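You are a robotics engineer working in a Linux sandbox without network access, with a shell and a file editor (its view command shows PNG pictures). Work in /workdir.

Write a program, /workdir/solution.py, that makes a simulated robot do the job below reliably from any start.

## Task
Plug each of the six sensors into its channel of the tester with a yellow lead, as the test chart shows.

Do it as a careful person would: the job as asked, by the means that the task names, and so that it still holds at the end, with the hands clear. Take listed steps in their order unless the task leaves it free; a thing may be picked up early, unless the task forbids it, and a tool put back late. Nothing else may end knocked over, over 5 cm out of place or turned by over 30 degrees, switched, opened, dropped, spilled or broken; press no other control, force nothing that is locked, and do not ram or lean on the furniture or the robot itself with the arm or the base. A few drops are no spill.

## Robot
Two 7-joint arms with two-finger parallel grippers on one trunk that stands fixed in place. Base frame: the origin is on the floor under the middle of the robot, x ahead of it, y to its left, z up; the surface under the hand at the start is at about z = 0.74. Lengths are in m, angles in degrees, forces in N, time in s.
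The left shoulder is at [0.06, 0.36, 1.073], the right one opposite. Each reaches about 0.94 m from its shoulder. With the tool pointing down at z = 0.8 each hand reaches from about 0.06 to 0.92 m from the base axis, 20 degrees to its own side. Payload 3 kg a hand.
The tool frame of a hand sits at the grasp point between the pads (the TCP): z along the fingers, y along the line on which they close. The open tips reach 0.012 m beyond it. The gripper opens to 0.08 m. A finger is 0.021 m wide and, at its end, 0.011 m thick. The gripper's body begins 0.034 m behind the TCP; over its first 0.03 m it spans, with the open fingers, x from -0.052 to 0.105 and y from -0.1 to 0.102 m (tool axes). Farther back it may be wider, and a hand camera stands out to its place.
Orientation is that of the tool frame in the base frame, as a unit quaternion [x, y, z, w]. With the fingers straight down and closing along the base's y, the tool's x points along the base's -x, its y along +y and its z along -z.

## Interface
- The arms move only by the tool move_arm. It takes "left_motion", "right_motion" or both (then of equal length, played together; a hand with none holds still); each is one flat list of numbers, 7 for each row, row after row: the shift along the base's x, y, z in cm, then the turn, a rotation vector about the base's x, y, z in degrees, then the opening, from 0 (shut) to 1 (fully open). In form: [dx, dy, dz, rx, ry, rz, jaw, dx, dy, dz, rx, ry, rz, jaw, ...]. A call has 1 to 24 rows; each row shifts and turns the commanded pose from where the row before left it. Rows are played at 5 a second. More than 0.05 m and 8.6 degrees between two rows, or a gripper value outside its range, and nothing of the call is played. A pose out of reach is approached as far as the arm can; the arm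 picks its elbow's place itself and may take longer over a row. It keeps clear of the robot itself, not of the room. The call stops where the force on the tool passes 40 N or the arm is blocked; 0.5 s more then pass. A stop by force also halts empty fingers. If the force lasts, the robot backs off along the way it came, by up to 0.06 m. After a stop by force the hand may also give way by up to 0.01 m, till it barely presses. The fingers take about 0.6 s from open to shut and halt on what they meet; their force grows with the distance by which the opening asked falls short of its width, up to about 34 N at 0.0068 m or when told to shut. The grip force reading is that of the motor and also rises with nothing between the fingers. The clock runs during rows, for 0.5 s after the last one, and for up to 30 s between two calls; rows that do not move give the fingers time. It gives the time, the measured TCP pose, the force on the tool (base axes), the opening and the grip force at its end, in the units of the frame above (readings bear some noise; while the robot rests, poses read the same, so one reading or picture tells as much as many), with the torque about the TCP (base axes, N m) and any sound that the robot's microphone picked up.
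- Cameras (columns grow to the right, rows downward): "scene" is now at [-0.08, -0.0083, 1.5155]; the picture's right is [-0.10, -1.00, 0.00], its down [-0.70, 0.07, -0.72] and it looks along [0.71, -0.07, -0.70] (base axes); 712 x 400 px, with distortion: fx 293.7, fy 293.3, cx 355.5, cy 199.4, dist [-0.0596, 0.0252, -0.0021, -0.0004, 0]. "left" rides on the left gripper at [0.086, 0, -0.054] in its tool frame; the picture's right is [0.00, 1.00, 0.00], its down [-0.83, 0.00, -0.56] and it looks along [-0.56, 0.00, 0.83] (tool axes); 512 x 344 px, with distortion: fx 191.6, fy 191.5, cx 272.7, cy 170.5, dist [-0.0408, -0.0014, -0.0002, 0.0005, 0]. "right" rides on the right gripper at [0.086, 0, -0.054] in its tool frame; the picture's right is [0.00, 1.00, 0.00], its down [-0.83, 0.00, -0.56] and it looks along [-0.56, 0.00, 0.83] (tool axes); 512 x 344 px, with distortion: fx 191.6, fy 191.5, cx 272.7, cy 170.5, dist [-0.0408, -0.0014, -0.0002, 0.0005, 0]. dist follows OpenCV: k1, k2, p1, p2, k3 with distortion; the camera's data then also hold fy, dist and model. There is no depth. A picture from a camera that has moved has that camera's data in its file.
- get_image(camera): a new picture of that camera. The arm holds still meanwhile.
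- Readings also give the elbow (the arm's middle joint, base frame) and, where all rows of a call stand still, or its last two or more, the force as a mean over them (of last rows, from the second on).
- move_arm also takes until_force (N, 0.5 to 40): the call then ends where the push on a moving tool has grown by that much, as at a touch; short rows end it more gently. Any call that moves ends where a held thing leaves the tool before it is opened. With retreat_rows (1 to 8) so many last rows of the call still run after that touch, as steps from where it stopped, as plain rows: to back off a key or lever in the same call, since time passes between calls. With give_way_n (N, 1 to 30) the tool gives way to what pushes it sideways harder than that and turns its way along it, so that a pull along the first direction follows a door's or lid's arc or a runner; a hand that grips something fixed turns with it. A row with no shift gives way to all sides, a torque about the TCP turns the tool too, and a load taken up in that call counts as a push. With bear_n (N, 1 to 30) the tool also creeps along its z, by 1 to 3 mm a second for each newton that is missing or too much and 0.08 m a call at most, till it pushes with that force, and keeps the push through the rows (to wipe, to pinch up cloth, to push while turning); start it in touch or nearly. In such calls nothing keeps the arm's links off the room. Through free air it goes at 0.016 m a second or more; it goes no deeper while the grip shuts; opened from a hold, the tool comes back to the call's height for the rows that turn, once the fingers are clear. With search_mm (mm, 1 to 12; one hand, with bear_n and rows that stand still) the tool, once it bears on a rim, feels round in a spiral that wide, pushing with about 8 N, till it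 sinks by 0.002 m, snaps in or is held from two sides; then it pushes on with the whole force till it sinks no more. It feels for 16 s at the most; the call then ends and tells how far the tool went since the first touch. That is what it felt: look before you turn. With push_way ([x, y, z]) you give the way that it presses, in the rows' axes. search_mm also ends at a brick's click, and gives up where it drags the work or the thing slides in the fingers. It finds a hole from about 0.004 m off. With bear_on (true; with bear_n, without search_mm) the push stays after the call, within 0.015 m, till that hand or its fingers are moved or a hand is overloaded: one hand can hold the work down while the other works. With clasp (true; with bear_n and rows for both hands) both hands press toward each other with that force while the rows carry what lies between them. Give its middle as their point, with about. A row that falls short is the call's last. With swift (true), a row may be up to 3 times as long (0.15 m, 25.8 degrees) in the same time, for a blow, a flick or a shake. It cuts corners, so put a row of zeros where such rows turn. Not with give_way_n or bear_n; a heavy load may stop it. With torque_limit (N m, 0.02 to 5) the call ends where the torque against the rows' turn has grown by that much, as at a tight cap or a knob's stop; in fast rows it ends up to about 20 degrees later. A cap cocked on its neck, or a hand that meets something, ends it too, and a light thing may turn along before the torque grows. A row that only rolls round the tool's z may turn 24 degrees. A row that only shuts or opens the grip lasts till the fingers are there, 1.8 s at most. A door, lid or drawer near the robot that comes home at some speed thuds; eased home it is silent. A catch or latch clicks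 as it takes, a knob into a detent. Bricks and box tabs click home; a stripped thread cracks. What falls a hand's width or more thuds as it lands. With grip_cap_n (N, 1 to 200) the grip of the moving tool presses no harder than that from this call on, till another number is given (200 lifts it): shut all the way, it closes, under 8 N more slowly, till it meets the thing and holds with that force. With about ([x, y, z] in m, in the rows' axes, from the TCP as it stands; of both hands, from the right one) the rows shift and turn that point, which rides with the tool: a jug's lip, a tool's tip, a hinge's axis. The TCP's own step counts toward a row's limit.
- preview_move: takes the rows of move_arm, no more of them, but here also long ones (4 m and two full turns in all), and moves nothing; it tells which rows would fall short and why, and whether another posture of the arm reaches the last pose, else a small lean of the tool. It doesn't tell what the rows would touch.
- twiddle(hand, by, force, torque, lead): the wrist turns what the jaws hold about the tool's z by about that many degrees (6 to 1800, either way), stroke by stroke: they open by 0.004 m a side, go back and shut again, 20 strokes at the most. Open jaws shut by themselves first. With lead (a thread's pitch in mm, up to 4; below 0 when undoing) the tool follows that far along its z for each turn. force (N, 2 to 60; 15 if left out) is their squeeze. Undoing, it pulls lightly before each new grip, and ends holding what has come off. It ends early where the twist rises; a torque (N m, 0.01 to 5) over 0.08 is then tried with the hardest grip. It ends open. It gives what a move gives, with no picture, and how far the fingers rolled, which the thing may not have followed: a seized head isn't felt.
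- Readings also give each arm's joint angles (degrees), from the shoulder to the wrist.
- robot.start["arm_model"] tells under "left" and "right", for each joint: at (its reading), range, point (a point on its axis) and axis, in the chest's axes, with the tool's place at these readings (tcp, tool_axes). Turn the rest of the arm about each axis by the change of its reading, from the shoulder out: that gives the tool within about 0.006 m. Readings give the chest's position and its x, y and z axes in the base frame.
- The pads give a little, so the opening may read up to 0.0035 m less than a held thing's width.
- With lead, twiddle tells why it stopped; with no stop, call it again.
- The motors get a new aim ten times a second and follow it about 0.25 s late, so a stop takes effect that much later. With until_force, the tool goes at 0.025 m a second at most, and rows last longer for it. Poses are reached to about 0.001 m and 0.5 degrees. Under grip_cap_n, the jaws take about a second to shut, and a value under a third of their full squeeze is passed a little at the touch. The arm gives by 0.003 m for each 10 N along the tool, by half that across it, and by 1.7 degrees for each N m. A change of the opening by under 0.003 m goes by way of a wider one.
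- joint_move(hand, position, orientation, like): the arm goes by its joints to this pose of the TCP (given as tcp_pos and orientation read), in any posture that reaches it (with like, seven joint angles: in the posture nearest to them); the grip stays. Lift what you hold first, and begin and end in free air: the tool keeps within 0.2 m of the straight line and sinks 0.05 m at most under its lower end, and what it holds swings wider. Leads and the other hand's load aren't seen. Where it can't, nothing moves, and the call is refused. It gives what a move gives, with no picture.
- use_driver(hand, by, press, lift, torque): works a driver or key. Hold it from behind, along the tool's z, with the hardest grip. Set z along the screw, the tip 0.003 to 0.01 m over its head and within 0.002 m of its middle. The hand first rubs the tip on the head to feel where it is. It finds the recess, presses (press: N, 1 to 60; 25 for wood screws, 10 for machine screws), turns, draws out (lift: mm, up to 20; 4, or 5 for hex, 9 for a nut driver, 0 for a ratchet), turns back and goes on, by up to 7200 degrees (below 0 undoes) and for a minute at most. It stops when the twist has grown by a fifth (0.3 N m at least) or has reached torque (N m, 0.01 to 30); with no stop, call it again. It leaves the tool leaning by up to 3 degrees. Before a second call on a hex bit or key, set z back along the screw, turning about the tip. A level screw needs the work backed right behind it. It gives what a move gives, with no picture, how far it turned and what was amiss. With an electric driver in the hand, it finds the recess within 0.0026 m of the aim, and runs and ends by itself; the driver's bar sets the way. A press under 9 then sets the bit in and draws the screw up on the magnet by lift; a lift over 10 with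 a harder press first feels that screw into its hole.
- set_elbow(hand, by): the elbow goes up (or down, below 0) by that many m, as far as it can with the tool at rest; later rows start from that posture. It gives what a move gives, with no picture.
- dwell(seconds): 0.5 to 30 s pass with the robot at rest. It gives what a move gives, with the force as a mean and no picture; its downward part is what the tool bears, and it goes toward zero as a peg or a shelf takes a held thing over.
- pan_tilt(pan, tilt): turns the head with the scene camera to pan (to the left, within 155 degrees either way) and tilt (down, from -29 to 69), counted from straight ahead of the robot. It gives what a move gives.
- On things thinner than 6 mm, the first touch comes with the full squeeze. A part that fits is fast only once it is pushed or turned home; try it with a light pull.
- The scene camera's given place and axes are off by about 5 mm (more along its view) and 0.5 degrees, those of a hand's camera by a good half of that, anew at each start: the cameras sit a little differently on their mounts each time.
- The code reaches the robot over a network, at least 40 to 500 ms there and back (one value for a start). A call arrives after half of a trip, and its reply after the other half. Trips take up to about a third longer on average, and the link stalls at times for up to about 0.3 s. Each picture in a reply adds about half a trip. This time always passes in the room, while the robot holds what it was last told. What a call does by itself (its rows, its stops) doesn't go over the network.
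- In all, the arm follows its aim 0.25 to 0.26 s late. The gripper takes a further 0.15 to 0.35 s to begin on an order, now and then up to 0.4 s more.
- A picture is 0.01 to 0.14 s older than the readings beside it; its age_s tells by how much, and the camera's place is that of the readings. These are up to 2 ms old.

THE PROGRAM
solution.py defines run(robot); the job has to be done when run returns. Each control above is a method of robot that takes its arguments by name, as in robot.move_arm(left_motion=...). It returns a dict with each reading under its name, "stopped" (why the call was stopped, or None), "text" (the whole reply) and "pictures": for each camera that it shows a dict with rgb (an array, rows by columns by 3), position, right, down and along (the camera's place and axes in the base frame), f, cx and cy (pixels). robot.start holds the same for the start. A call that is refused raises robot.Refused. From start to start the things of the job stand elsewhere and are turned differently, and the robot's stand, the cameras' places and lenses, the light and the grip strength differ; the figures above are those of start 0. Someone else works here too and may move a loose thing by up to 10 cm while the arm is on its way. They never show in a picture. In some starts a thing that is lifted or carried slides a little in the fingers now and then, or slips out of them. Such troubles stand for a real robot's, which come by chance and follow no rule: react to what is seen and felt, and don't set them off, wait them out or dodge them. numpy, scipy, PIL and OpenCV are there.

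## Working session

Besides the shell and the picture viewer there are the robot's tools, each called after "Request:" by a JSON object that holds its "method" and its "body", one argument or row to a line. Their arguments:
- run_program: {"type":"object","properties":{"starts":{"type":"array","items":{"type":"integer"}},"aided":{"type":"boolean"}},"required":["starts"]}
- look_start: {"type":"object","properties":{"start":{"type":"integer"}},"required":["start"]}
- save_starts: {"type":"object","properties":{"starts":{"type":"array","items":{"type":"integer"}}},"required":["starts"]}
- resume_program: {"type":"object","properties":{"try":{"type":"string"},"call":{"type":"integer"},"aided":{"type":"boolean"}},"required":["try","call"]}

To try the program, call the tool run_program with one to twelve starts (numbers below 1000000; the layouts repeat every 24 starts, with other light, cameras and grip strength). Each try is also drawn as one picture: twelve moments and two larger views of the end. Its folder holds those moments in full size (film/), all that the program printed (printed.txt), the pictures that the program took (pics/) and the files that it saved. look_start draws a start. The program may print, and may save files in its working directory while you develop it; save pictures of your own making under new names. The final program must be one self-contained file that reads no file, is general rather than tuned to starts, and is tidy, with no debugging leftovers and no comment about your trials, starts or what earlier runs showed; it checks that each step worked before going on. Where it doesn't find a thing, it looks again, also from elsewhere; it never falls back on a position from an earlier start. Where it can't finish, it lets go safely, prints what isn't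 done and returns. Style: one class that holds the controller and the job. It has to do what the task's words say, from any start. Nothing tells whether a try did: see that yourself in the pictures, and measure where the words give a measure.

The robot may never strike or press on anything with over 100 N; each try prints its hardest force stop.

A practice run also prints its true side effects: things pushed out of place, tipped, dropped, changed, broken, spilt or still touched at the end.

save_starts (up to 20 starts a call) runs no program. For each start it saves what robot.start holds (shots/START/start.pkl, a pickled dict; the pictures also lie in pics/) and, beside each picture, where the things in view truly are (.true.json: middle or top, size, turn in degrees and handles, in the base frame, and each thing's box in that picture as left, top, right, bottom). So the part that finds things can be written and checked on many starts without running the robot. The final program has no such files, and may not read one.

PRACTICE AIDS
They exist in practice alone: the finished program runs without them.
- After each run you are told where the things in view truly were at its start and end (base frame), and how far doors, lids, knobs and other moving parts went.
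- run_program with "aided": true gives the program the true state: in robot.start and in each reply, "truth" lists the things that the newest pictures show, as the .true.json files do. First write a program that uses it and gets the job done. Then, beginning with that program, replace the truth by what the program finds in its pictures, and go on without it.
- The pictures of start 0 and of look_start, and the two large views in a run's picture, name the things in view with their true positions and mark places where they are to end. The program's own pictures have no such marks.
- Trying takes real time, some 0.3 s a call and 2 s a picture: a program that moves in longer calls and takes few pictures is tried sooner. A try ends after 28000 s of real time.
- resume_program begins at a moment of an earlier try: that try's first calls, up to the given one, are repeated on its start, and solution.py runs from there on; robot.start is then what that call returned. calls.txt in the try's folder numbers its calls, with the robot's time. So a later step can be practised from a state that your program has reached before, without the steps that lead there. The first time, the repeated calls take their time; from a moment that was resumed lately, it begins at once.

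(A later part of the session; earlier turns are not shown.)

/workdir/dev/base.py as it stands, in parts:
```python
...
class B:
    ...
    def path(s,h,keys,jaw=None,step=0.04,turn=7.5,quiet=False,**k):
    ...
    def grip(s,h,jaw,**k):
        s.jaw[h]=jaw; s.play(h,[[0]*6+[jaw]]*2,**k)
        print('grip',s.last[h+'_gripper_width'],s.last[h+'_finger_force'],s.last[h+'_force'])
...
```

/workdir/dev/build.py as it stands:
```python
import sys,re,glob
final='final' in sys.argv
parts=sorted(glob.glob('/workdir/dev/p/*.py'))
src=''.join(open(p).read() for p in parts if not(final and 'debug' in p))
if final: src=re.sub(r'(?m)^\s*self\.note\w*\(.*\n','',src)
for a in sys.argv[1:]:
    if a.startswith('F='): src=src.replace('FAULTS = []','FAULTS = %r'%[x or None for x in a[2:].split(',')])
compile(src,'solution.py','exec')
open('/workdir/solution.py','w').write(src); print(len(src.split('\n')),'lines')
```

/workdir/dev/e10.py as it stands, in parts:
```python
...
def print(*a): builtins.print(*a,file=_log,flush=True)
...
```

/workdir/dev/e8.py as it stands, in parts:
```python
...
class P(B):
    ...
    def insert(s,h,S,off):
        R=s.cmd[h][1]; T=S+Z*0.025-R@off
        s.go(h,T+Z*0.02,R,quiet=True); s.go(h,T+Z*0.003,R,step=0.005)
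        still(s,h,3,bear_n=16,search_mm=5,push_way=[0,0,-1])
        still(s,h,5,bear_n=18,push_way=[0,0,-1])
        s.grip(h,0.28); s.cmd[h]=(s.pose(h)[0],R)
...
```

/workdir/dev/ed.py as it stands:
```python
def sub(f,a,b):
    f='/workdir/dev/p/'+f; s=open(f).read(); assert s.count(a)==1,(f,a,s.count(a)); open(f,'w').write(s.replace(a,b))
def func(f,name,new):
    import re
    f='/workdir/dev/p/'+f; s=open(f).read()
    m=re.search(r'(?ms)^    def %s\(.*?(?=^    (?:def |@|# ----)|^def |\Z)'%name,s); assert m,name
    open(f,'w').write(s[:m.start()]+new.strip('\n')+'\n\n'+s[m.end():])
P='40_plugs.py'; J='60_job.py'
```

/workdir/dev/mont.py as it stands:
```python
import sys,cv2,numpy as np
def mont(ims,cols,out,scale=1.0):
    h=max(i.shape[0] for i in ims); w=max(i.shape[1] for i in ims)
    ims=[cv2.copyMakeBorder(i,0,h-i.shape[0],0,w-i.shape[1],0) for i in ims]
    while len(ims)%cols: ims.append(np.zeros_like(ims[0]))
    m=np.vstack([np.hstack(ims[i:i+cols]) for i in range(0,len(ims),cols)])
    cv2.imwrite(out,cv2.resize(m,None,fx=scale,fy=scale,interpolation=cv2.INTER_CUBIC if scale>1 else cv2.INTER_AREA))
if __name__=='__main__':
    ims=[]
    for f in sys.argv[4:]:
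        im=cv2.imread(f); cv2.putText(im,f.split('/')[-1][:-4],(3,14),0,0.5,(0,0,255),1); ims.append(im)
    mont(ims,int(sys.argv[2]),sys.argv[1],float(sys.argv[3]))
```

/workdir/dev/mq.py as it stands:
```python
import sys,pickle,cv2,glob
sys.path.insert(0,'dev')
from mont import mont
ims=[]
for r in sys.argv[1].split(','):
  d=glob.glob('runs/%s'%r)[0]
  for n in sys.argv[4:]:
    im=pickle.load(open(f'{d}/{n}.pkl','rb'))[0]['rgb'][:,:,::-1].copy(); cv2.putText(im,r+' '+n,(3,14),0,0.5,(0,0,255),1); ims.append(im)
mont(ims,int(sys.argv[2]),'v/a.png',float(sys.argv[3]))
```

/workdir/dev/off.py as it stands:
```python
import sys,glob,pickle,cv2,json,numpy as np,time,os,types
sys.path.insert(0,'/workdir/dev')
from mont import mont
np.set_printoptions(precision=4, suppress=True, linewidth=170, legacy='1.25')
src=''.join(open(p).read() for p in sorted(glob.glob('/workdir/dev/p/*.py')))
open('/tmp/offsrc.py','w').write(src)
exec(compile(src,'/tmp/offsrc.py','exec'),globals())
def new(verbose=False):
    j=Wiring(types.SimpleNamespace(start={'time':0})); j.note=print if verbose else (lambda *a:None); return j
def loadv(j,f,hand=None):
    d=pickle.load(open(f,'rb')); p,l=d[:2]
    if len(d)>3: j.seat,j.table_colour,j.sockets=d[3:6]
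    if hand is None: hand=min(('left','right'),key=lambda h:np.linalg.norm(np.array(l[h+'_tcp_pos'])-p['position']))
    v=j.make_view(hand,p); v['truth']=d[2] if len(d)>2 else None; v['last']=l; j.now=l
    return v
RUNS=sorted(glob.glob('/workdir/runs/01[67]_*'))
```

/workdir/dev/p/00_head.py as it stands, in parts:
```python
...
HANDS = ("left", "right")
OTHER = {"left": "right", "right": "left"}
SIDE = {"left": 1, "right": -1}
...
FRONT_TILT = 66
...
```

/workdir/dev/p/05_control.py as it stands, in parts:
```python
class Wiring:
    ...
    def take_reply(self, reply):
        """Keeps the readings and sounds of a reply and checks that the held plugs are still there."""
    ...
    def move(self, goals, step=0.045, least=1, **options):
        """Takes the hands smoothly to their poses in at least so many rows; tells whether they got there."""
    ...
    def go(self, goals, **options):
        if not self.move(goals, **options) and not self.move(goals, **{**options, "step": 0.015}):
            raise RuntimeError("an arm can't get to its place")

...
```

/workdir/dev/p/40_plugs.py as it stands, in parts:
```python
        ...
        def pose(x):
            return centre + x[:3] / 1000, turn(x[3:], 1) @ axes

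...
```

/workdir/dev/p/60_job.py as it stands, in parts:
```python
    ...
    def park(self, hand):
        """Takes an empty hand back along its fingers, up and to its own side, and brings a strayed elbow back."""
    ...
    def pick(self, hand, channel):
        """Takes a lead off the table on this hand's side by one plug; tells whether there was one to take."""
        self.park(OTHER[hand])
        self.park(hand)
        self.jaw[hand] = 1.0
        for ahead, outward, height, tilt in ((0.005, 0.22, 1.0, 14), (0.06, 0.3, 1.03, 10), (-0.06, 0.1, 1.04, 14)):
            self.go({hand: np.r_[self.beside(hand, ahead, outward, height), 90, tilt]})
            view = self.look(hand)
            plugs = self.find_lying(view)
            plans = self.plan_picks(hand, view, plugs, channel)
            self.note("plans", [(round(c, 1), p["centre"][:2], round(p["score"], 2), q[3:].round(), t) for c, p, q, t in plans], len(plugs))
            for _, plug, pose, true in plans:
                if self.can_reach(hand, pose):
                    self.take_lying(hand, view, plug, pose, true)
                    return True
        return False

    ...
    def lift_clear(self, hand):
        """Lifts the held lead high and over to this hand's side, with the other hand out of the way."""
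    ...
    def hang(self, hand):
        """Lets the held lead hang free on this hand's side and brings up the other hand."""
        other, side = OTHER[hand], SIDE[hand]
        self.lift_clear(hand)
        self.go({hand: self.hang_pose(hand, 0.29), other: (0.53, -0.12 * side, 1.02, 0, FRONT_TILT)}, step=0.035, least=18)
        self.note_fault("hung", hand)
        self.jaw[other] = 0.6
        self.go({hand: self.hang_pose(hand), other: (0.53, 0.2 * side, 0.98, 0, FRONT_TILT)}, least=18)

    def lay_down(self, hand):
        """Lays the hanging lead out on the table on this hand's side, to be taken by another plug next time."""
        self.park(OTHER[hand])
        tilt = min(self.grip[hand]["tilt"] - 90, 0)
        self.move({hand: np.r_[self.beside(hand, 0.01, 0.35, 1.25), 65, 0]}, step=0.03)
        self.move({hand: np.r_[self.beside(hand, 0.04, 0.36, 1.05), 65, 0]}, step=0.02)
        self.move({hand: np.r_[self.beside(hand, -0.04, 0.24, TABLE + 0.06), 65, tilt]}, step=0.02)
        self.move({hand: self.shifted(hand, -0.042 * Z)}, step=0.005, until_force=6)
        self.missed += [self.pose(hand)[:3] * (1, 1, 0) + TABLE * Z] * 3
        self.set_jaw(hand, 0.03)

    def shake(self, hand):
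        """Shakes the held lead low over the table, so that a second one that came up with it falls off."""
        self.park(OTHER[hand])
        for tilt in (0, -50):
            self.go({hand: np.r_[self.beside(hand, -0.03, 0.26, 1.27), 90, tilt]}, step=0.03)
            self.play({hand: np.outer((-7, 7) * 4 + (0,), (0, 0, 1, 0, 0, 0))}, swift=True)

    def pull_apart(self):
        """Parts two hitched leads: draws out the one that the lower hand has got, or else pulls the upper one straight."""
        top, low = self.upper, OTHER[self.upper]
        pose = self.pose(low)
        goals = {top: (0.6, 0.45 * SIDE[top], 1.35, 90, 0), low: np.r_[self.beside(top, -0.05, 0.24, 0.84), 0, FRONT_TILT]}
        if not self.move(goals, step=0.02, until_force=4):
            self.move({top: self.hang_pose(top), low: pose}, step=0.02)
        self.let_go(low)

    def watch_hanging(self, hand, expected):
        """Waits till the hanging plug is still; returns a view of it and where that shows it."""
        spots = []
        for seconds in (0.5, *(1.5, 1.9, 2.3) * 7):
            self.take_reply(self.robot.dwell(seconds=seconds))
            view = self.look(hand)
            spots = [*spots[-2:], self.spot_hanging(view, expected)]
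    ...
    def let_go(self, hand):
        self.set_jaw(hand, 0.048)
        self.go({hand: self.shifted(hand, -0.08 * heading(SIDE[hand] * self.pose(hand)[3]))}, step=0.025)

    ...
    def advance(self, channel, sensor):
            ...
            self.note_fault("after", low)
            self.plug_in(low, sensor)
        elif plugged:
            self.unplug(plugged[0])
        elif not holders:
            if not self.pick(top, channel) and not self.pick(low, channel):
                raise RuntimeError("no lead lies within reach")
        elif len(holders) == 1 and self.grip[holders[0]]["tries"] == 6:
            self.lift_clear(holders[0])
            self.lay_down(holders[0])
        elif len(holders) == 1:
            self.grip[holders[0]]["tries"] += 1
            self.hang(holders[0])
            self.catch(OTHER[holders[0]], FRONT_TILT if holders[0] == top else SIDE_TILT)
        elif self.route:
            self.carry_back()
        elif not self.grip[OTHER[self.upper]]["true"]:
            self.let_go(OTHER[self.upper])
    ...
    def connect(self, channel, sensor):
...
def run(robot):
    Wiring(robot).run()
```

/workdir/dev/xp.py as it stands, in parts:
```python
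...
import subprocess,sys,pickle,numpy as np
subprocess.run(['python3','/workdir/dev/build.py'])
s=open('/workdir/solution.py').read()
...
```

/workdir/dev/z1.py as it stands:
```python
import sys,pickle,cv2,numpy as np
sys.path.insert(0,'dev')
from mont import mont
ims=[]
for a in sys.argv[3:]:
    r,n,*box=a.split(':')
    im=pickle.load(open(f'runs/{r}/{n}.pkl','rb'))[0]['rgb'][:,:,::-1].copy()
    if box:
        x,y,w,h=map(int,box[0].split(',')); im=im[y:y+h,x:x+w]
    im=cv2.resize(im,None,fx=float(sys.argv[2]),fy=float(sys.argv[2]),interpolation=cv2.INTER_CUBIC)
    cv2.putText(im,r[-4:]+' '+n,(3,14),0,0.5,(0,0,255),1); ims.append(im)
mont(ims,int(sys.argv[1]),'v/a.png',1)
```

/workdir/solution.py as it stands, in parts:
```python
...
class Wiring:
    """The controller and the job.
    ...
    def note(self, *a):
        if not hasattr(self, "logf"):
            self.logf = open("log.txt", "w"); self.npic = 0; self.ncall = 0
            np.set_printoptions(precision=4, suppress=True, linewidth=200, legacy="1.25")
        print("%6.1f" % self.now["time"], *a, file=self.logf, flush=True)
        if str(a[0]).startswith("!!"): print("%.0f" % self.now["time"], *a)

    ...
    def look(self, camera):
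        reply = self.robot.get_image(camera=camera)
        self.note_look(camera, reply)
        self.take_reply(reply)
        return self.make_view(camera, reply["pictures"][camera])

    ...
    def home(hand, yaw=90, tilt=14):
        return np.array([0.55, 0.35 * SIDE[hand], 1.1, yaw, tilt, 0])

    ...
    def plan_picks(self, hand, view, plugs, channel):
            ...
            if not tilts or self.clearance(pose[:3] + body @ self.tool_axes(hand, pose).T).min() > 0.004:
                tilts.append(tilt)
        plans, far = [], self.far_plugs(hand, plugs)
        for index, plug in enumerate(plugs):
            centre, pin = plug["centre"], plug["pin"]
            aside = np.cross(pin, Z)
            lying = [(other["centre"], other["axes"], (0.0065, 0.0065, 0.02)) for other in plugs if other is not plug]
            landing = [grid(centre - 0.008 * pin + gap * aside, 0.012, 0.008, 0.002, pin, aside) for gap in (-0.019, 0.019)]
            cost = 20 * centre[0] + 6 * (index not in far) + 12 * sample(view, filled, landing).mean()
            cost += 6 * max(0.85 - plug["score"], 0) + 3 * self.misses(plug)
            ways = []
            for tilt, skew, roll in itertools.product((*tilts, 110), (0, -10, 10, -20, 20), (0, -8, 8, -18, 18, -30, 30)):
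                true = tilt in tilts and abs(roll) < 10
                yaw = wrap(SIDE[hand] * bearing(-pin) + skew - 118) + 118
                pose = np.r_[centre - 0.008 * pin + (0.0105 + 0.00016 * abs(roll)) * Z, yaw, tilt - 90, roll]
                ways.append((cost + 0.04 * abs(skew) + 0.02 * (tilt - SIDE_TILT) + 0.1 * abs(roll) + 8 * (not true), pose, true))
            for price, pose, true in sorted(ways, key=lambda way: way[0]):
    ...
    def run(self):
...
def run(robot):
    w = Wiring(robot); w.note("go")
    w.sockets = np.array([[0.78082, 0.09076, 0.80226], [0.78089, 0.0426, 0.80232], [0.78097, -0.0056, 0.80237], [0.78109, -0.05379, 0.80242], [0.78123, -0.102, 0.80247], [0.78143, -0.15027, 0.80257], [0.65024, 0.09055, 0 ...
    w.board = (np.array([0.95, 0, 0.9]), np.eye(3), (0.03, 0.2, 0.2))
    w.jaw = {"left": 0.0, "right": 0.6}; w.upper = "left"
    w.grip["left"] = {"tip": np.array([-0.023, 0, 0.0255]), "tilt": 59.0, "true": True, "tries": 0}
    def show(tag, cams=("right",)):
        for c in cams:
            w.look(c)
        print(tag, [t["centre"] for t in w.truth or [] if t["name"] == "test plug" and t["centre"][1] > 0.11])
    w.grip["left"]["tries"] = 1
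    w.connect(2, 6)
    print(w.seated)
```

```bash
cd /workdir; awk '$1>110 && $1<135 || $1>289 && $1<312' runs/037_start2070/log.txt | grep "moved\|>>" | cut -c1-190; OMP_NUM_THREADS=1 python3 dev/mq.py '037_start2070' 3 0.9 p003 p006 p009 p011 p014 p017
```

```text
 123.1    moved {'l': [0.599, 0.449, 1.35, 90.0, 0.162, 0.0], 'r': [0.666, 0.211, 0.84, 0.221, 66.077, -0.13]} [[-1.0, -1.0, -0.0], [0.0, 1.0, 0.0]] [[-6, 4, -3, 71, 0, 104, -100], [36, 63, 
 126.2    moved {'r': [0.585, 0.21, 0.842, 0.096, 65.76, 0.062]} [[-1.0, -2.0, 2.0]] [[38, 54, 22, 86, -111, 60, -50]]
 128.2    moved {'r': [0.526, 0.211, 0.854, 0.096, 65.76, 0.062]} [[1.0, 1.0, 0.0]] [[41, 48, 23, 95, -108, 64, -47]]
 130.2    moved {'r': [0.466, 0.21, 0.96, 0.158, 65.76, -0.034]} [[-0.0, -1.0, -2.0]] [[40, 33, 30, 106, -99, 67, -52]]
 134.9    moved {'r': [0.55, -0.349, 1.101, 89.759, 14.3, -0.03]} [[-0.0, 1.0, 1.0]] [[1, -10, 4, 126, -15, 66, -78]]
 302.5    moved {'l': [0.6, 0.45, 1.35, 89.595, 0.082, -0.243], 'r': [0.666, 0.212, 0.84, 0.063, 66.331, -0.096]} [[-0.0, 0.0, 0.0], [0.0, 1.0, 0.0]] [[-13, 4, 4, 71, 0, 104, -100], [34, 64,
 305.7    moved {'r': [0.586, 0.212, 0.84, 0.062, 65.76, -0.096]} [[-1.0, 0.0, -1.0]] [[36, 55, 26, 86, -113, 62, -51]]
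 307.7    moved {'r': [0.526, 0.211, 0.853, 0.062, 65.76, -0.096]} [[0.0, -1.0, 1.0]] [[38, 49, 27, 96, -110, 66, -47]]
 309.6    moved {'r': [0.465, 0.21, 0.962, 0.062, 65.76, -0.096]} [[-1.0, -1.0, -1.0]] [[36, 33, 34, 106, -100, 68, -52]]
```

View /workdir/v/a.png

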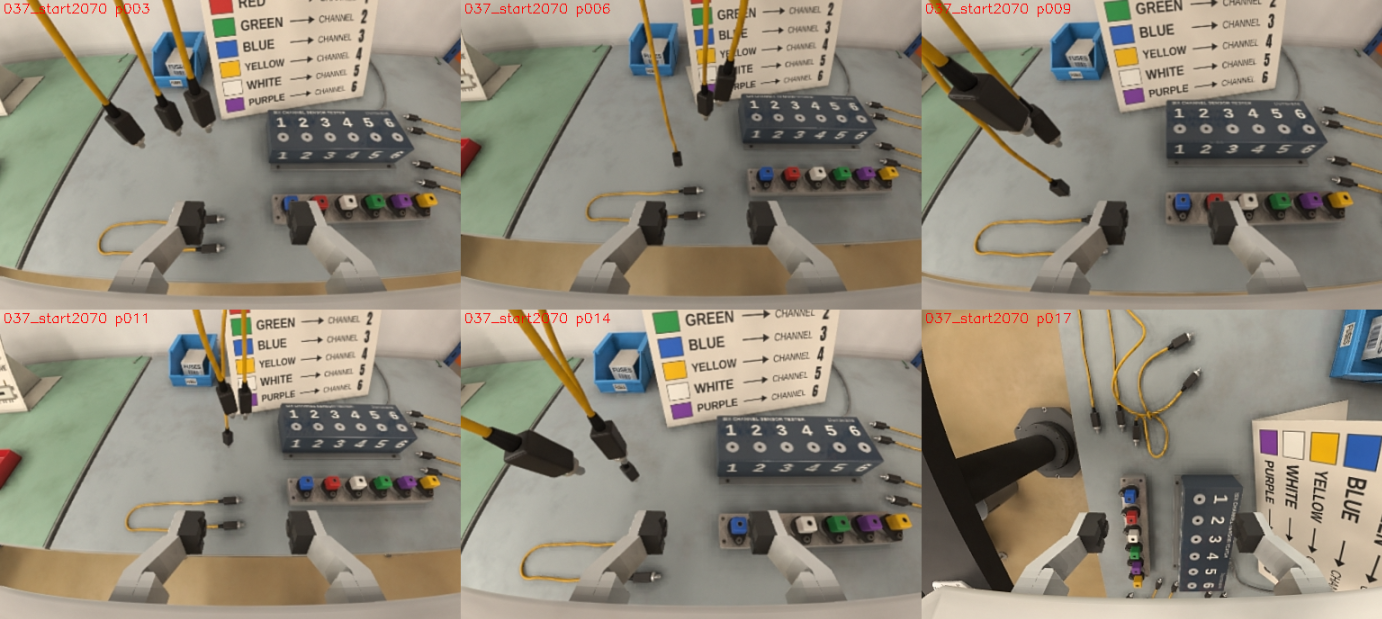

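```bash
cd /workdir/dev; cat > /tmp/e.py <<'EOF'
import sys; sys.path.insert(0,'/workdir/dev')
from ed import *
func(J,'pull_apart','''
    def pull_apart(self):
        """Takes the hands wide apart to part two hitched leads and lays one down; on a single lead the pull stops them."""
        top, low = self.upper, OTHER[self.upper]
        side, before = SIDE[top], {hand: self.pose(hand) for hand in HANDS}
        for a, b in (((0.64, 0.33 * side, 1.3, 90, 0), (0.63, -0.06 * side, 1.1, 0, FRONT_TILT)),
                     ((0.63, 0.42 * side, 1.3, 90, 0), (0.63, -0.4 * side, 1.3, 0, 30))):
            if not self.move({top: a, low: b}, step=0.03, until_force=4):
                self.go(before, step=0.02)
                self.let_go(low)
                return
        self.take_reply(self.robot.dwell(seconds=4))
        self.lay_down(top)
        self.park(top)
''')
sub(J,'''        self.park(OTHER[hand])
        tilt = min(self.grip[hand]["tilt"] - 90, 0)''','''        tilt = min(self.grip[hand]["tilt"] - 90, 0)''')
sub(J,'''            self.lift_clear(holders[0])
            self.lay_down(holders[0])''','''            self.put_back(holders[0])''')
sub(J,'''                self.lift_clear(hand)
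                self.lay_down(hand)''','''                self.put_back(hand)''')
sub(J,'''    def shake(self''','''    def put_back(self, hand):
        self.park(OTHER[hand])
        self.lift_clear(hand)
        self.lay_down(hand)

    def shake(self''')
EOF
python3 /tmp/e.py; cd ..; cat > dev/x1.txt <<'EOF'
w.grip["left"]["tries"] = 1
w.connect(2, 6)
w.connect(1, 9)
w.connect(0, 7)
print(w.seated)
EOF
python3 dev/xp.py dev/x1.txt runs/032_start2070/p012.pkl
```

```text
1207 lines
```

Request:
{"method": "resume_program", "body": {
  "try": "032_start2070",
  "call": 38,
  "aided": true
}}

```text
start 2070: the program crashed; ended at 1662 s after 590 calls; force stops 0; side effects: tw lead a is still touched; picture: runs/038_start2070/film.png
truly, at the start (base frame, m): test lead middle [0.602, 0.345, 0.743]; test plug middle [0.585, 0.226, 0.747], turned 100.0 degrees; test plug middle [0.633, 0.229, 0.747], turned 79.0 degrees; test lead middle [0.762, 0.313, 0.744]; test plug middle [0.681, 0.225, 0.747], turned 140.0 degrees; test plug middle [0.722, 0.2, 0.747], turned 177.0 degrees; test lead middle [0.788, 0.322, 0.746]; test plug middle [0.766, 0.198, 0.747], turned 88.0 degrees; test plug middle [0.812, 0.213, 0.747], turned 111.0 degrees; test lead middle [0.571, -0.4, 0.743]; test plug middle [0.61, -0.287, 0.747], turned -97.0 degrees; test plug middle [0.651, -0.311, 0.747], turned -126.0 degrees; test lead middle [0.689, -0.343, 0.743]; test plug middle [0.698, -0.224, 0.747], turned -100.0 degrees; test plug middle [0.744, -0.237, 0.747], turned -119.0 degrees; test lead middle [0.835, -0.395, 0.743]
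truly, at the end (base frame, m): test lead middle [0.689, -0.001, 0.854]; test plug middle [0.651, 0.09, 0.819], turned -104.0 degrees; test plug middle [0.779, -0.005, 0.818], turned -88.0 degrees; test lead middle [0.656, 0.21, 1.21]; test plug middle [0.67, 0.219, 1.127], turned -144.0 degrees; test plug middle [0.666, 0.192, 1.081], turned -34.0 degrees; test lead middle [0.652, 0.218, 1.125]; test plug middle [0.66, 0.178, 1.296], turned 0.0 degrees; test plug middle [0.646, 0.236, 0.931], turned -173.0 degrees; test lead middle [0.571, -0.4, 0.743]; test plug middle [0.61, -0.287, 0.747], turned -97.0 degrees; test plug middle [0.651, -0.311, 0.747], turned -126.0 degrees; test lead middle [0.689, -0.343, 0.743]; test plug middle [0.698, -0.224, 0.747], turned -100.0 degrees; test plug middle [0.744, -0.237, 0.747], turned -119.0 degrees; test lead middle [0.835, -0.395, 0.743]
133 !! setback a second lead came up with the held one
172 !! setback a second lead came up with the held one
207 !! setback a second lead came up with the held one
247 !! setback a second lead came up with the held one
281 !! setback a second lead came up with the held one
503 !! setback a plug doesn't go in
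660 !! setback the plug isn't where it was
684 !! setback something is in the way of the fingers
761 !! setback a second lead came up with the held one
828 !! setback a second lead came up with the held one
881 !! setback a second lead came up with the held one
941 !! setback a second lead came up with the held one
1007 !! setback a second lead came up with the held one
1058 !! setback a second lead came up with the held one
1143 !! setback a second lead came up with the held one
1195 !! setback a second lead came up with the held one
1264 !! setback a second lead came up with the held one
1312 !! setback a second lead came up with the held one
1345 !! setback a second lead came up with the held one
1375 !! setback a second lead came up with the held one
1422 !! setback something is in the way of the fingers
1480 !! setback a second lead came up with the held one
1532 !! setback a second lead came up with the held one
1565 !! setback a second lead came up with the held one
1597 !! setback a second lead came up with the held one
1632 !! setback a second lead came up with the held one
1662 !! setback a second lead came up with the held one
Traceback (most recent call last):
  File "solution.py", line 1217, in run
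    w.connect(1, 9)
    ~~~~~~~~~^^^^^^
  File "solution.py", line 1129, in connect
    self.advance(channel, sensor)
    ~~~~~~~~~~~~^^^^^^^^^^^^^^^^^
  File "solution.py", line 1113, in advance
    self.catch(OTHER[holders[0]], FRONT_TILT if holders[0] == top else SIDE_TILT)
    ~~~~~~~~~~^^^^^^^^^^^^^^^^^^^^^^^^^^^^^^^^^^^^^^^^^^^^^^^^^^^^^^^^^^^^^^^^^^^
  File "solution.py", line 934, in catch
    raise RuntimeError("a second lead came up with the held one" if tangled else "the hanging plug wasn't caught")
RuntimeError: a second lead came up with the held one
```

```bash
cd /workdir; grep -v "moved\|preview\|spot\|HELD\|  pic\|hanging \[.*[0-9] \[" runs/038_start2070/log.txt | cut -c1-150 | awk '$1<1070' | grep -v "heard: *$" | sed 's/{.*//' | head -90
```

```text
  79.6 go
  79.6 == advance 2 6 ['left'] [] left 
  94.6 weigh left [0.63]
 111.7 shut right 0.0127 35.2
 124.7   >> stopped in row 15 (left hand): the force on the tool changed by as much as was asked; the commanded pose now lies on the row's line, as fa
 133.3 !! setback a second lead came up with the held one
 133.3 == advance 2 6 ['left'] [] left 
 155.1 weigh left [0.52, 0.67]
 172.5 !! setback a second lead came up with the held one
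 172.5 == advance 2 6 ['left'] [] left 
 188.1 weigh left [0.63]
 203.7 shut right 0.0028 34.9
 207.1 !! setback a second lead came up with the held one
 207.1 == advance 2 6 ['left'] [] left 
 228.6 weigh left [0.56, 0.72]
 247.0 !! setback a second lead came up with the held one
 247.0 == advance 2 6 ['left'] [] left 
 262.5 weigh left [0.73]
 278.1 shut right 0.0004 24.6
 281.3 !! setback a second lead came up with the held one
 281.3 == advance 2 6 ['left'] [] left 
 307.6   >> stopped in row 14 (left hand): the force on the tool changed by as much as was asked; the commanded pose now lies on the row's line, as fa
 309.0 == advance 2 6 [] [] left 
 318.6 plans [(15.7, array([0.6403, 0.2249]), 0.85, array([106., -31.,   0.]), True), (17.3, array([0.7295, 0.3723]), 0.81, array([195., -31.,   0.]),
 325.0 relook [-0.0048 -0.0011  0.    ] 0.7444047192838463
 329.2   >> stopped in row 8 (left hand): the force on the tool changed by as much as was asked; the commanded pose now lies on the row's line, as far
 329.2 down [ 0. -0. -0.] [ 0.0003  0.0007  0.0024 -0.1269  0.1196  0.073 ] [-1.7, 0.5, 3.0]
 331.2 shut left 0.0123 35.7
 335.3 == advance 2 6 ['left'] [] left 
 350.9 weigh left [0.29]
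 358.4 below 0.0718232044198895
 365.6 shut right 0.0122 35.2
 365.6 == advance 2 6 ['left', 'right'] [] left 
 395.0   >> the left tool went since the first touch: [-0.0008, -0.0041, -0.0048] | stopped in row 3 (left hand): it sank and bears again, or is held 
 396.8 insert left 2 0 0 [ -0.7  -4.9 -12.6]
 422.5   >> the left tool went since the first touch: [0.0031, 0.0033, -0.0001]
 422.5 insert left 2 1 0 [ 3.9  2.1 -0. ]
 447.5   >> the left tool went since the first touch: [0.0022, -0.005, 0.0001]
 447.5 insert left 2 2 0 [ 2.7 -4.4 -0. ]
 472.0   >> the left tool went since the first touch: [0.0041, -0.0019, -0.0004]
 472.0 insert left 2 3 0 [ 4.8 -6.6 -1.1]
 498.9   >> the left tool went since the first touch: [0.0016, -0.0034, 0.0001]
 498.9 insert left 2 4 0 [ 2.4  1.3 -0.6]
 503.0 !! setback a plug doesn't go in
 503.0 == advance 2 6 ['left', 'right'] [] left 
 522.8 == advance 2 6 ['left', 'right'] [] left 
 535.5 == advance 2 6 ['left', 'right'] [] right 
 539.5 == advance 2 6 ['right'] [] right 
 554.5 weigh right [0.29]
 562.3 below 0.13259668508287292
 572.6 shut left 0.0127 35.2
 572.6 == advance 2 6 ['left', 'right'] [] right 
 586.2 == advance 2 6 ['left', 'right'] [] left 
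 610.3   >> the left tool went since the first touch: [-0.0029, 0.0019, -0.0082] | heard: snap | stopped in row 3 (left hand): it sank and bears again
 610.3 insert left 2 0 1 [-2.8  2.9 -3.4]
 626.4 == advance 2 6 ['right'] [2] left 
 634.5   >> stopped in row 5 (right hand): the force on the tool changed by as much as was asked; the commanded pose now lies on the row's line, as fa
 639.0   >> the right tool went since the first touch: [0.0, 0.0, -0.0063] | heard: snap | stopped in row 3 (right hand): it sank and bears again, or 
 639.0 insert right 6 0 1 [ 0.6 -0.2 -3.7]
 649.6 == advance 1 9 [] [] left 
 652.2 plans [(21.2, array([0.6254, 0.2061]), 0.7, array([183., -31.,   0.]), True), (23.2, array([0.7091, 0.3321]), 0.69, array([158., -31.,   0.]), 
 660.3 relook [0.0055 0.0061 0.    ] 0.5389037212452794
 660.3 !! setback the plug isn't where it was
 660.3 == advance 1 9 [] [] left 
 673.1 plans [(23.9, array([0.7217, 0.3406]), 0.84, array([170., -31.,   0.]), True), (24.8, array([0.625 , 0.2066]), 0.71, array([175., -31.,   0.]),
 680.6 relook [0.0002 0.0021 0.    ] 0.8891397762525057
 683.8   >> stopped in row 4 (left hand): the force on the tool changed by as much as was asked; the commanded pose now lies on the row's line, as far
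 683.8 down [ 0. -0. -0.] [ 0.0002  0.0007  0.0122  0.063   0.0465 -0.2316] [0.0, 0.1, 0.7]
 683.8 !! setback something is in the way of the fingers
 683.8 == advance 1 9 [] [] left 
 693.3 plans [(24.5, array([0.626 , 0.2054]), 0.7, array([182., -31.,   0.]), True), (26.4, array([0.7093, 0.3321]), 0.69, array([157., -31.,   0.]), 
 701.1 relook [0.0062 0.0061 0.    ] 0.5012964565560813
 708.9 down [-0.04   -0.0016 -0.    ] [ 0.0002  0.0001 -0.0002 -0.4093  0.1488  0.0458] [0.0, -0.7, -0.4]
 711.0 shut left 0.0125 35.2
 715.0 == advance 1 9 ['left'] [] left 
 743.1 weigh left [0.51, 0.68]
 760.8 !! setback a second lead came up with the held one
 760.8 == advance 1 9 ['left'] [] left 
 776.4 weigh left [0.65]
 792.2 shut right 0.0126 35.1
 814.8   >> stopped in row 12 (left hand): the force on the tool changed by as much as was asked; the commanded pose now lies on the row's line, as fa
 827.8 !! setback a second lead came up with the held one
 827.8 == advance 1 9 ['left'] [] left 
 862.5 weigh left [0.47, 0.4, 0.58, 0.63]
 881.1 !! setback a second lead came up with the held one
 881.1 == advance 1 9 ['left'] [] left 
 929.6 weigh left [0.49, 0.39, 0.51, 0.49, 0.49, 0.51]
 940.6 !! setback a second lead came up with the held one
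 940.6 == advance 1 9 ['left'] [] left 
 990.0 weigh left [0.38, 0.55, 0.43, 0.6, 0.56, 0.55]
```

View /workdir/runs/038_start2070/film.png

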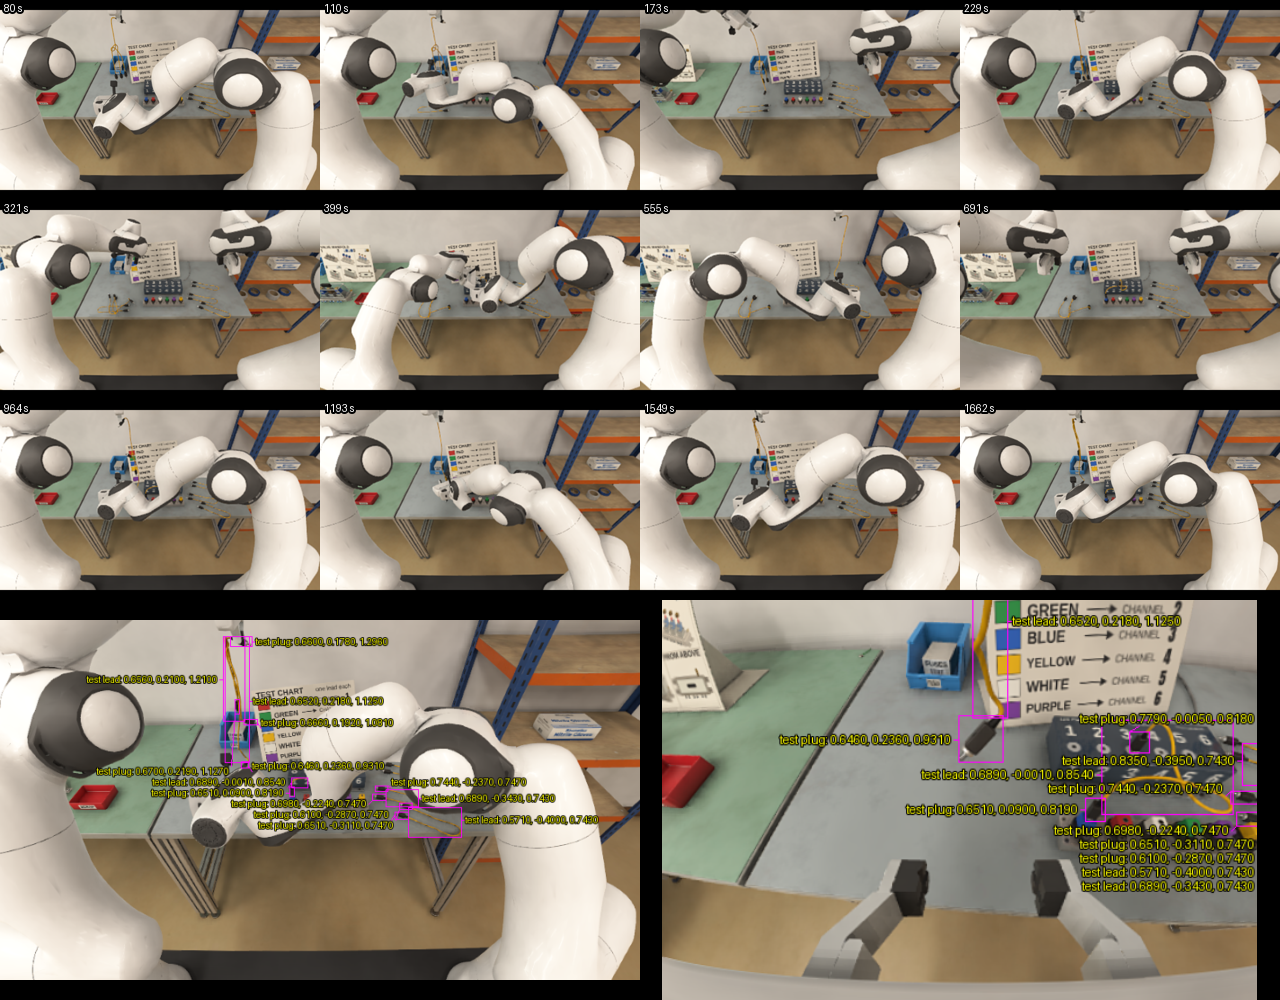

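```bash
cd /workdir; cat dev/t24.py; ls shots | head -30 | tr '\n' ' '; python3 - <<'EOF'
import glob,pickle,re,numpy as np
seen={}
for d in sorted(glob.glob('runs/0[12]*')):
    s=int(d.split('start')[1]); 
    if glob.glob(d+'/p007.pkl') and s%24 not in seen and int(d[5:8])>=18 and int(d[5:8]) not in (27,): seen[s%24]=d
print(sorted(seen.items()))
EOF
```

```text
from off import *
ims=[];done=set()
for d in sorted(glob.glob('/workdir/runs/02[0-3]_*'))[::-1]+sorted(glob.glob('/workdir/runs/01[67]_*')):
    s=int(d.split('start')[1])%24
    if s in done or not os.path.exists(d+'/p007.pkl'): continue
    try:
        j=new(); loadv(j,d+'/p012.pkl'); seat=j.seat
        out=[]
        for n in (6,7):
            dd=pickle.load(open(d+'/p%03d.pkl'%n,'rb')); hand='left' if dd[0]['position'][1]>0 else 'right'
            v=j.make_view(hand,dd[0])
            im=sample(v,v['rgb'],grid([0.72,0.31*SIDE[hand],0.744],0.21,0.19,0.002,-X,-Y))
            out.append(im)
    except Exception as e: print(d,e); continue
    done.add(s)
    im=np.uint8(np.hstack(out))[:,:,::-1].copy(); cv2.putText(im,str(s),(175,20),0,0.6,(0,0,255),2); ims.append((s,im))
mont([i for s,i in sorted(ims,key=lambda a:a[0])],4,'/workdir/v/a.png',1.0); print(sorted(done))
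0 1 10 11 12 120 13 14 144 15 16 17 18 19 2 20 21 22 23 24 3 4 48 5 6 7 72 8 9 96 [(0, 'runs/019_start2016'), (1, 'runs/020_start2017'), (2, 'runs/019_start2018'), (3, 'runs/020_start2019'), (4, 'runs/019_start2020'), (5, 'runs/019_start2021'), (6, 'runs/020_start2022'), (7, 'runs/020_start2023'), (8, 'runs/020_start2024'), (9, 'runs/021_start2025'), (10, 'runs/021_start2026'), (11, 'runs/021_start2027'), (12, 'runs/021_start2028'), (13, 'runs/021_start2029'), (14, 'runs/021_start2030'), (15, 'runs/021_start2031'), (16, 'runs/021_start2032'), (17, 'runs/021_start2033'), (18, 'runs/022_start2034'), (19, 'runs/022_start2035'), (20, 'runs/022_start2036'), (21, 'runs/022_start2037'), (22, 'runs/022_start2038')]
```

```bash
cd /workdir/dev; OMP_NUM_THREADS=1 python3 t24.py; cat off.py
```

```text
[0, 1, 2, 3, 4, 5, 6, 7, 8, 9, 10, 11, 12, 13, 14, 15, 16, 17, 18, 19, 20, 21, 22]
import sys,glob,pickle,cv2,json,numpy as np,time,os,types
sys.path.insert(0,'/workdir/dev')
from mont import mont
np.set_printoptions(precision=4, suppress=True, linewidth=170, legacy='1.25')
src=''.join(open(p).read() for p in sorted(glob.glob('/workdir/dev/p/*.py')))
open('/tmp/offsrc.py','w').write(src)
exec(compile(src,'/tmp/offsrc.py','exec'),globals())
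def new(verbose=False):
    j=Wiring(types.SimpleNamespace(start={'time':0})); j.note=print if verbose else (lambda *a:None); return j
def loadv(j,f,hand=None):
    d=pickle.load(open(f,'rb')); p,l=d[:2]
    if len(d)>3: j.seat,j.table_colour,j.sockets=d[3:6]
    if hand is None: hand=min(('left','right'),key=lambda h:np.linalg.norm(np.array(l[h+'_tcp_pos'])-p['position']))
    v=j.make_view(hand,p); v['truth']=d[2] if len(d)>2 else None; v['last']=l; j.now=l
    return v
RUNS=sorted(glob.glob('/workdir/runs/01[67]_*'))
```

View /workdir/v/a.png

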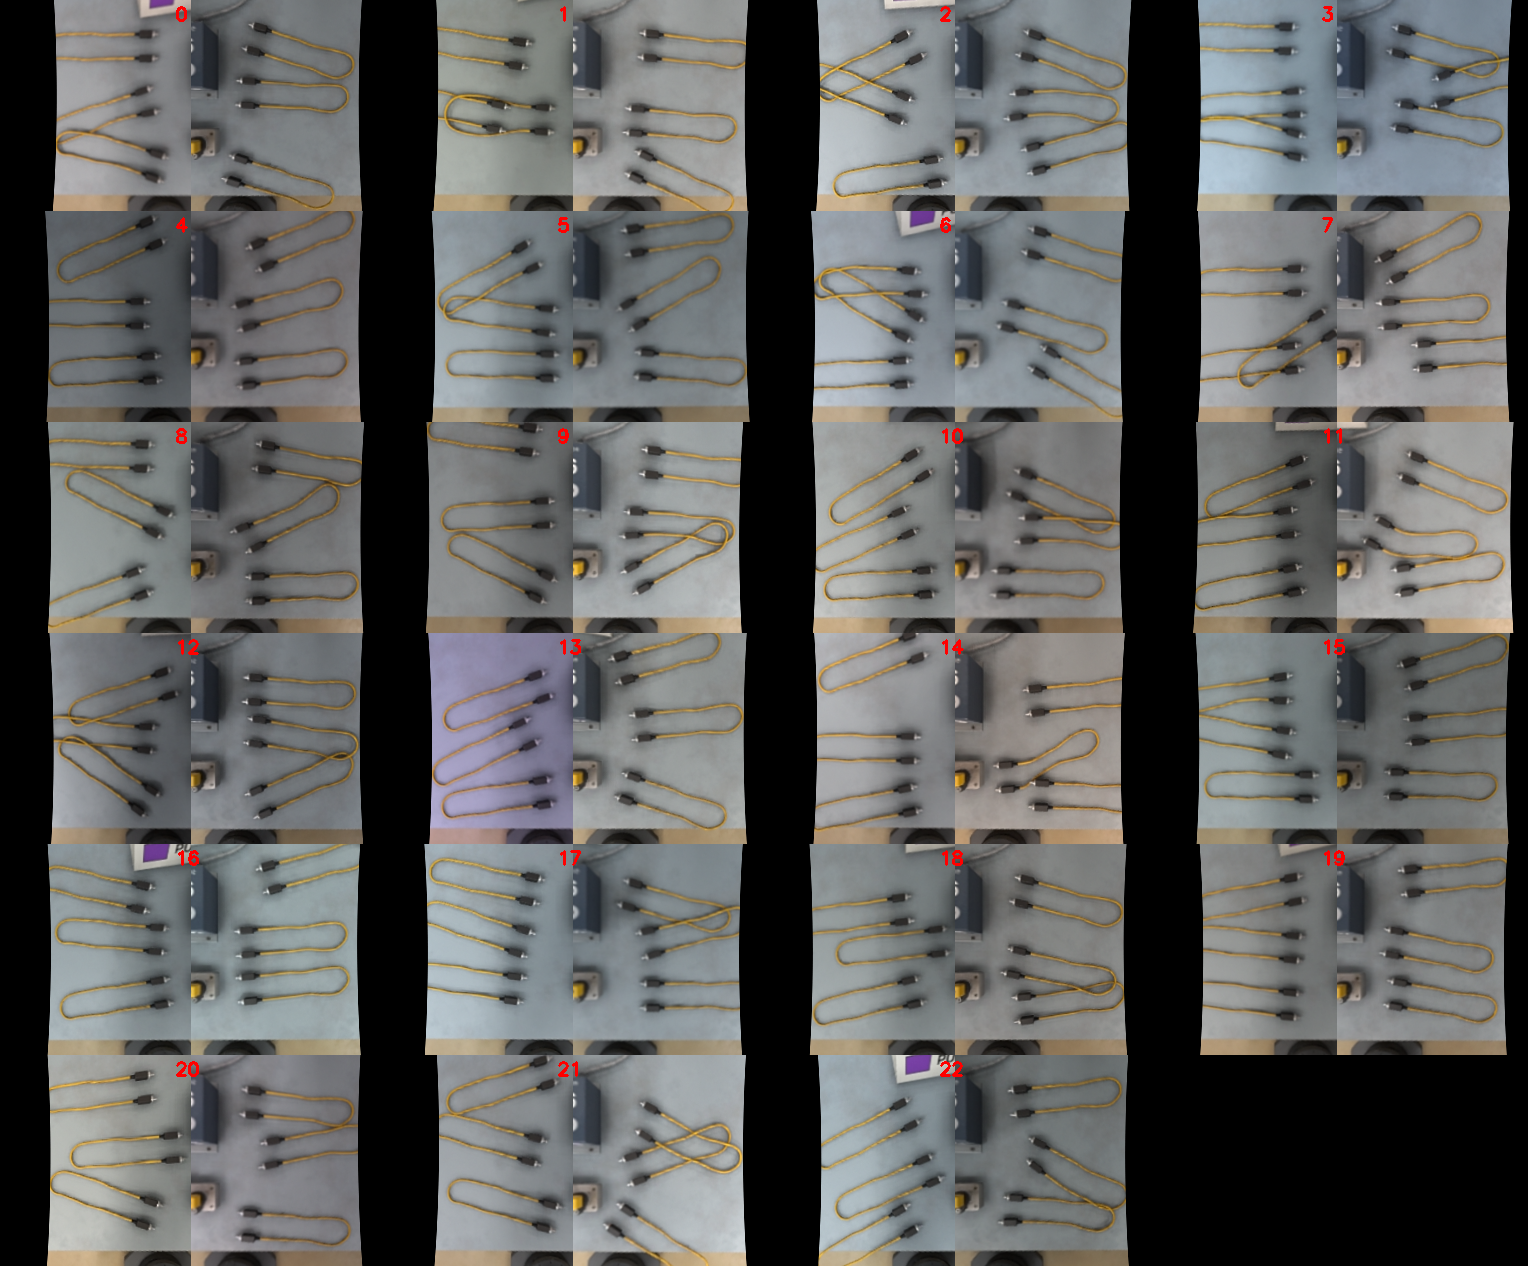

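```bash
cd /workdir; cat > dev/xr.py <<'EOF'
"""xr.py bodyfile : whole-try experiment"""
import subprocess,sys
subprocess.run(['python3','/workdir/dev/build.py'])
s=open('/workdir/solution.py').read()
s=s.replace('cost = 20 * centre[0] + 6 * (index not in far)','cost = self.xcost(centre, index in far) if hasattr(self, "xcost") else 20 * centre[0] + 6 * (index not in far)')
body='    w = Wiring(robot); w.note("go")\n'+''.join('    '+l for l in open(sys.argv[1]))
open('/workdir/solution.py','w').write(s.replace('    Wiring(robot).run()',body))
EOF
cat > dev/x3.txt <<'EOF'
w.go({h: w.home(h) for h in HANDS})
for x, y in ((0.64, 0.25), (0.64, 0.34), (0.78, 0.34), (0.78, 0.25)):
    w.go({h: (x, y * SIDE[h], 0.80, 90, 15) for h in HANDS})
    for h in HANDS: w.look(h)
w.go({h: w.home(h) for h in HANDS})
EOF
python3 dev/xr.py dev/x3.txt
```

```text
1207 lines
```

Request:
{"method": "run_program", "body": {
  "starts": [2070,2071,2037],
  "aided": true
}}

```text
start 2070: the program ran to its end; ended at 16 s after 14 calls; force stops 0; side effects: none; picture: runs/039_start2070/film.png
truly, at the start (base frame, m): test lead middle [0.602, 0.345, 0.743]; test plug middle [0.585, 0.226, 0.747], turned 100.0 degrees; test plug middle [0.633, 0.229, 0.747], turned 79.0 degrees; test lead middle [0.762, 0.313, 0.744]; test plug middle [0.681, 0.225, 0.747], turned 140.0 degrees; test plug middle [0.722, 0.2, 0.747], turned 177.0 degrees; test lead middle [0.788, 0.322, 0.746]; test plug middle [0.766, 0.198, 0.747], turned 88.0 degrees; test plug middle [0.812, 0.213, 0.747], turned 111.0 degrees; test lead middle [0.571, -0.4, 0.743]; test plug middle [0.61, -0.287, 0.747], turned -97.0 degrees; test plug middle [0.651, -0.311, 0.747], turned -126.0 degrees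; test lead middle [0.689, -0.343, 0.743]; test plug middle [0.698, -0.224, 0.747], turned -100.0 degrees; test plug middle [0.744, -0.237, 0.747], turned -119.0 degrees; test lead middle [0.835, -0.395, 0.743]
truly, at the end (base frame, m): test lead middle [0.602, 0.345, 0.743]; test plug middle [0.585, 0.226, 0.747], turned 100.0 degrees; test plug middle [0.633, 0.229, 0.747], turned 79.0 degrees; test lead middle [0.762, 0.313, 0.744]; test plug middle [0.681, 0.225, 0.747], turned 140.0 degrees; test plug middle [0.722, 0.2, 0.747], turned 177.0 degrees; test lead middle [0.788, 0.322, 0.746]; test plug middle [0.766, 0.198, 0.747], turned 88.0 degrees; test plug middle [0.812, 0.213, 0.747], turned 111.0 degrees; test lead middle [0.571, -0.4, 0.743]; test plug middle [0.61, -0.287, 0.747], turned -97.0 degrees; test plug middle [0.651, -0.311, 0.747], turned -126.0 degrees; test lead middle [0.689, -0.343, 0.743]; test plug middle [0.698, -0.224, 0.747], turned -100.0 degrees; test plug middle [0.744, -0.237, 0.747], turned -119.0 degrees; test lead middle [0.835, -0.395, 0.743]

start 2071: the program ran to its end; ended at 17 s after 14 calls; force stops 0; side effects: none; picture: runs/039_start2071/film.png
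truly, at the start (base frame, m): test lead middle [0.624, 0.328, 0.743]; test plug middle [0.614, 0.209, 0.747], turned 89.0 degrees; test plug middle [0.662, 0.215, 0.747], turned 96.0 degrees; test lead middle [0.639, 0.243, 0.744]; test plug middle [0.684, 0.132, 0.747], turned 81.0 degrees; test plug middle [0.724, 0.158, 0.747], turned 23.0 degrees; test lead middle [0.79, 0.32, 0.743]; test plug middle [0.767, 0.202, 0.747], turned 97.0 degrees; test plug middle [0.815, 0.203, 0.747], turned 76.0 degrees; test lead middle [0.648, -0.411, 0.743]; test plug middle [0.616, -0.296, 0.747], turned -80.0 degrees; test plug middle [0.664, -0.293, 0.747], turned -99.0 degrees; test lead middle [0.732, -0.341, 0.743]; test plug middle [0.699, -0.226, 0.747], turned -80.0 degrees; test plug middle [0.747, -0.223, 0.747], turned -99.0 degrees; test lead middle [0.871, -0.334, 0.743]
truly, at the end (base frame, m): test lead middle [0.624, 0.328, 0.743]; test plug middle [0.614, 0.209, 0.747], turned 89.0 degrees; test plug middle [0.662, 0.215, 0.747], turned 96.0 degrees; test lead middle [0.639, 0.243, 0.744]; test plug middle [0.684, 0.132, 0.747], turned 81.0 degrees; test plug middle [0.724, 0.158, 0.747], turned 23.0 degrees; test lead middle [0.79, 0.32, 0.743]; test plug middle [0.767, 0.202, 0.747], turned 97.0 degrees; test plug middle [0.815, 0.203, 0.747], turned 76.0 degrees; test lead middle [0.648, -0.411, 0.743]; test plug middle [0.616, -0.296, 0.747], turned -80.0 degrees; test plug middle [0.664, -0.293, 0.747], turned -99.0 degrees; test lead middle [0.732, -0.341, 0.743]; test plug middle [0.699, -0.226, 0.747], turned -80.0 degrees; test plug middle [0.747, -0.223, 0.747], turned -99.0 degrees; test lead middle [0.871, -0.334, 0.743]

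start 2037: the program ran to its end; ended at 19 s after 14 calls; force stops 0; side effects: none; picture: runs/039_start2037/film.png
truly, at the start (base frame, m): test lead middle [0.642, 0.283, 0.743]; test plug middle [0.587, 0.177, 0.747], turned 81.0 degrees; test plug middle [0.633, 0.164, 0.747], turned 60.0 degrees; test lead middle [0.772, 0.313, 0.743]; test plug middle [0.717, 0.206, 0.747], turned 80.0 degrees; test plug middle [0.763, 0.193, 0.747], turned 63.0 degrees; test lead middle [0.857, 0.288, 0.743]; test plug middle [0.87, 0.169, 0.747], turned 113.0 degrees; test plug middle [0.915, 0.183, 0.747], turned 95.0 degrees; test lead middle [0.539, -0.312, 0.741]; test plug middle [0.584, -0.201, 0.747], turned -72.0 degrees; test plug middle [0.624, -0.228, 0.747], turned -40.0 degrees; test lead middle [0.746, -0.352, 0.744]; test plug middle [0.681, -0.25, 0.747], turned -9.0 degrees; test plug middle [0.728, -0.234, 0.747], turned 88.0 degrees; test lead middle [0.747, -0.372, 0.745]
truly, at the end (base frame, m): test lead middle [0.642, 0.283, 0.743]; test plug middle [0.587, 0.177, 0.747], turned 81.0 degrees; test plug middle [0.633, 0.164, 0.747], turned 60.0 degrees; test lead middle [0.772, 0.313, 0.743]; test plug middle [0.717, 0.206, 0.747], turned 80.0 degrees; test plug middle [0.763, 0.193, 0.747], turned 63.0 degrees; test lead middle [0.857, 0.288, 0.743]; test plug middle [0.87, 0.169, 0.747], turned 113.0 degrees; test plug middle [0.915, 0.183, 0.747], turned 95.0 degrees; test lead middle [0.539, -0.312, 0.741]; test plug middle [0.584, -0.201, 0.747], turned -72.0 degrees; test plug middle [0.624, -0.228, 0.747], turned -40.0 degrees; test lead middle [0.746, -0.352, 0.744]; test plug middle [0.681, -0.25, 0.747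], turned -9.0 degrees; test plug middle [0.728, -0.234, 0.747], turned 88.0 degrees; test lead middle [0.747, -0.372, 0.745]
```

```bash
cd /workdir; OMP_NUM_THREADS=1 python3 dev/z1.py 2 2.4 039_start2070:p004:110,0,320,200 039_start2070:p006:110,0,320,200 039_start2071:p000:110,0,320,200 039_start2037:p005:110,0,320,200
```

```text
(no output)
```

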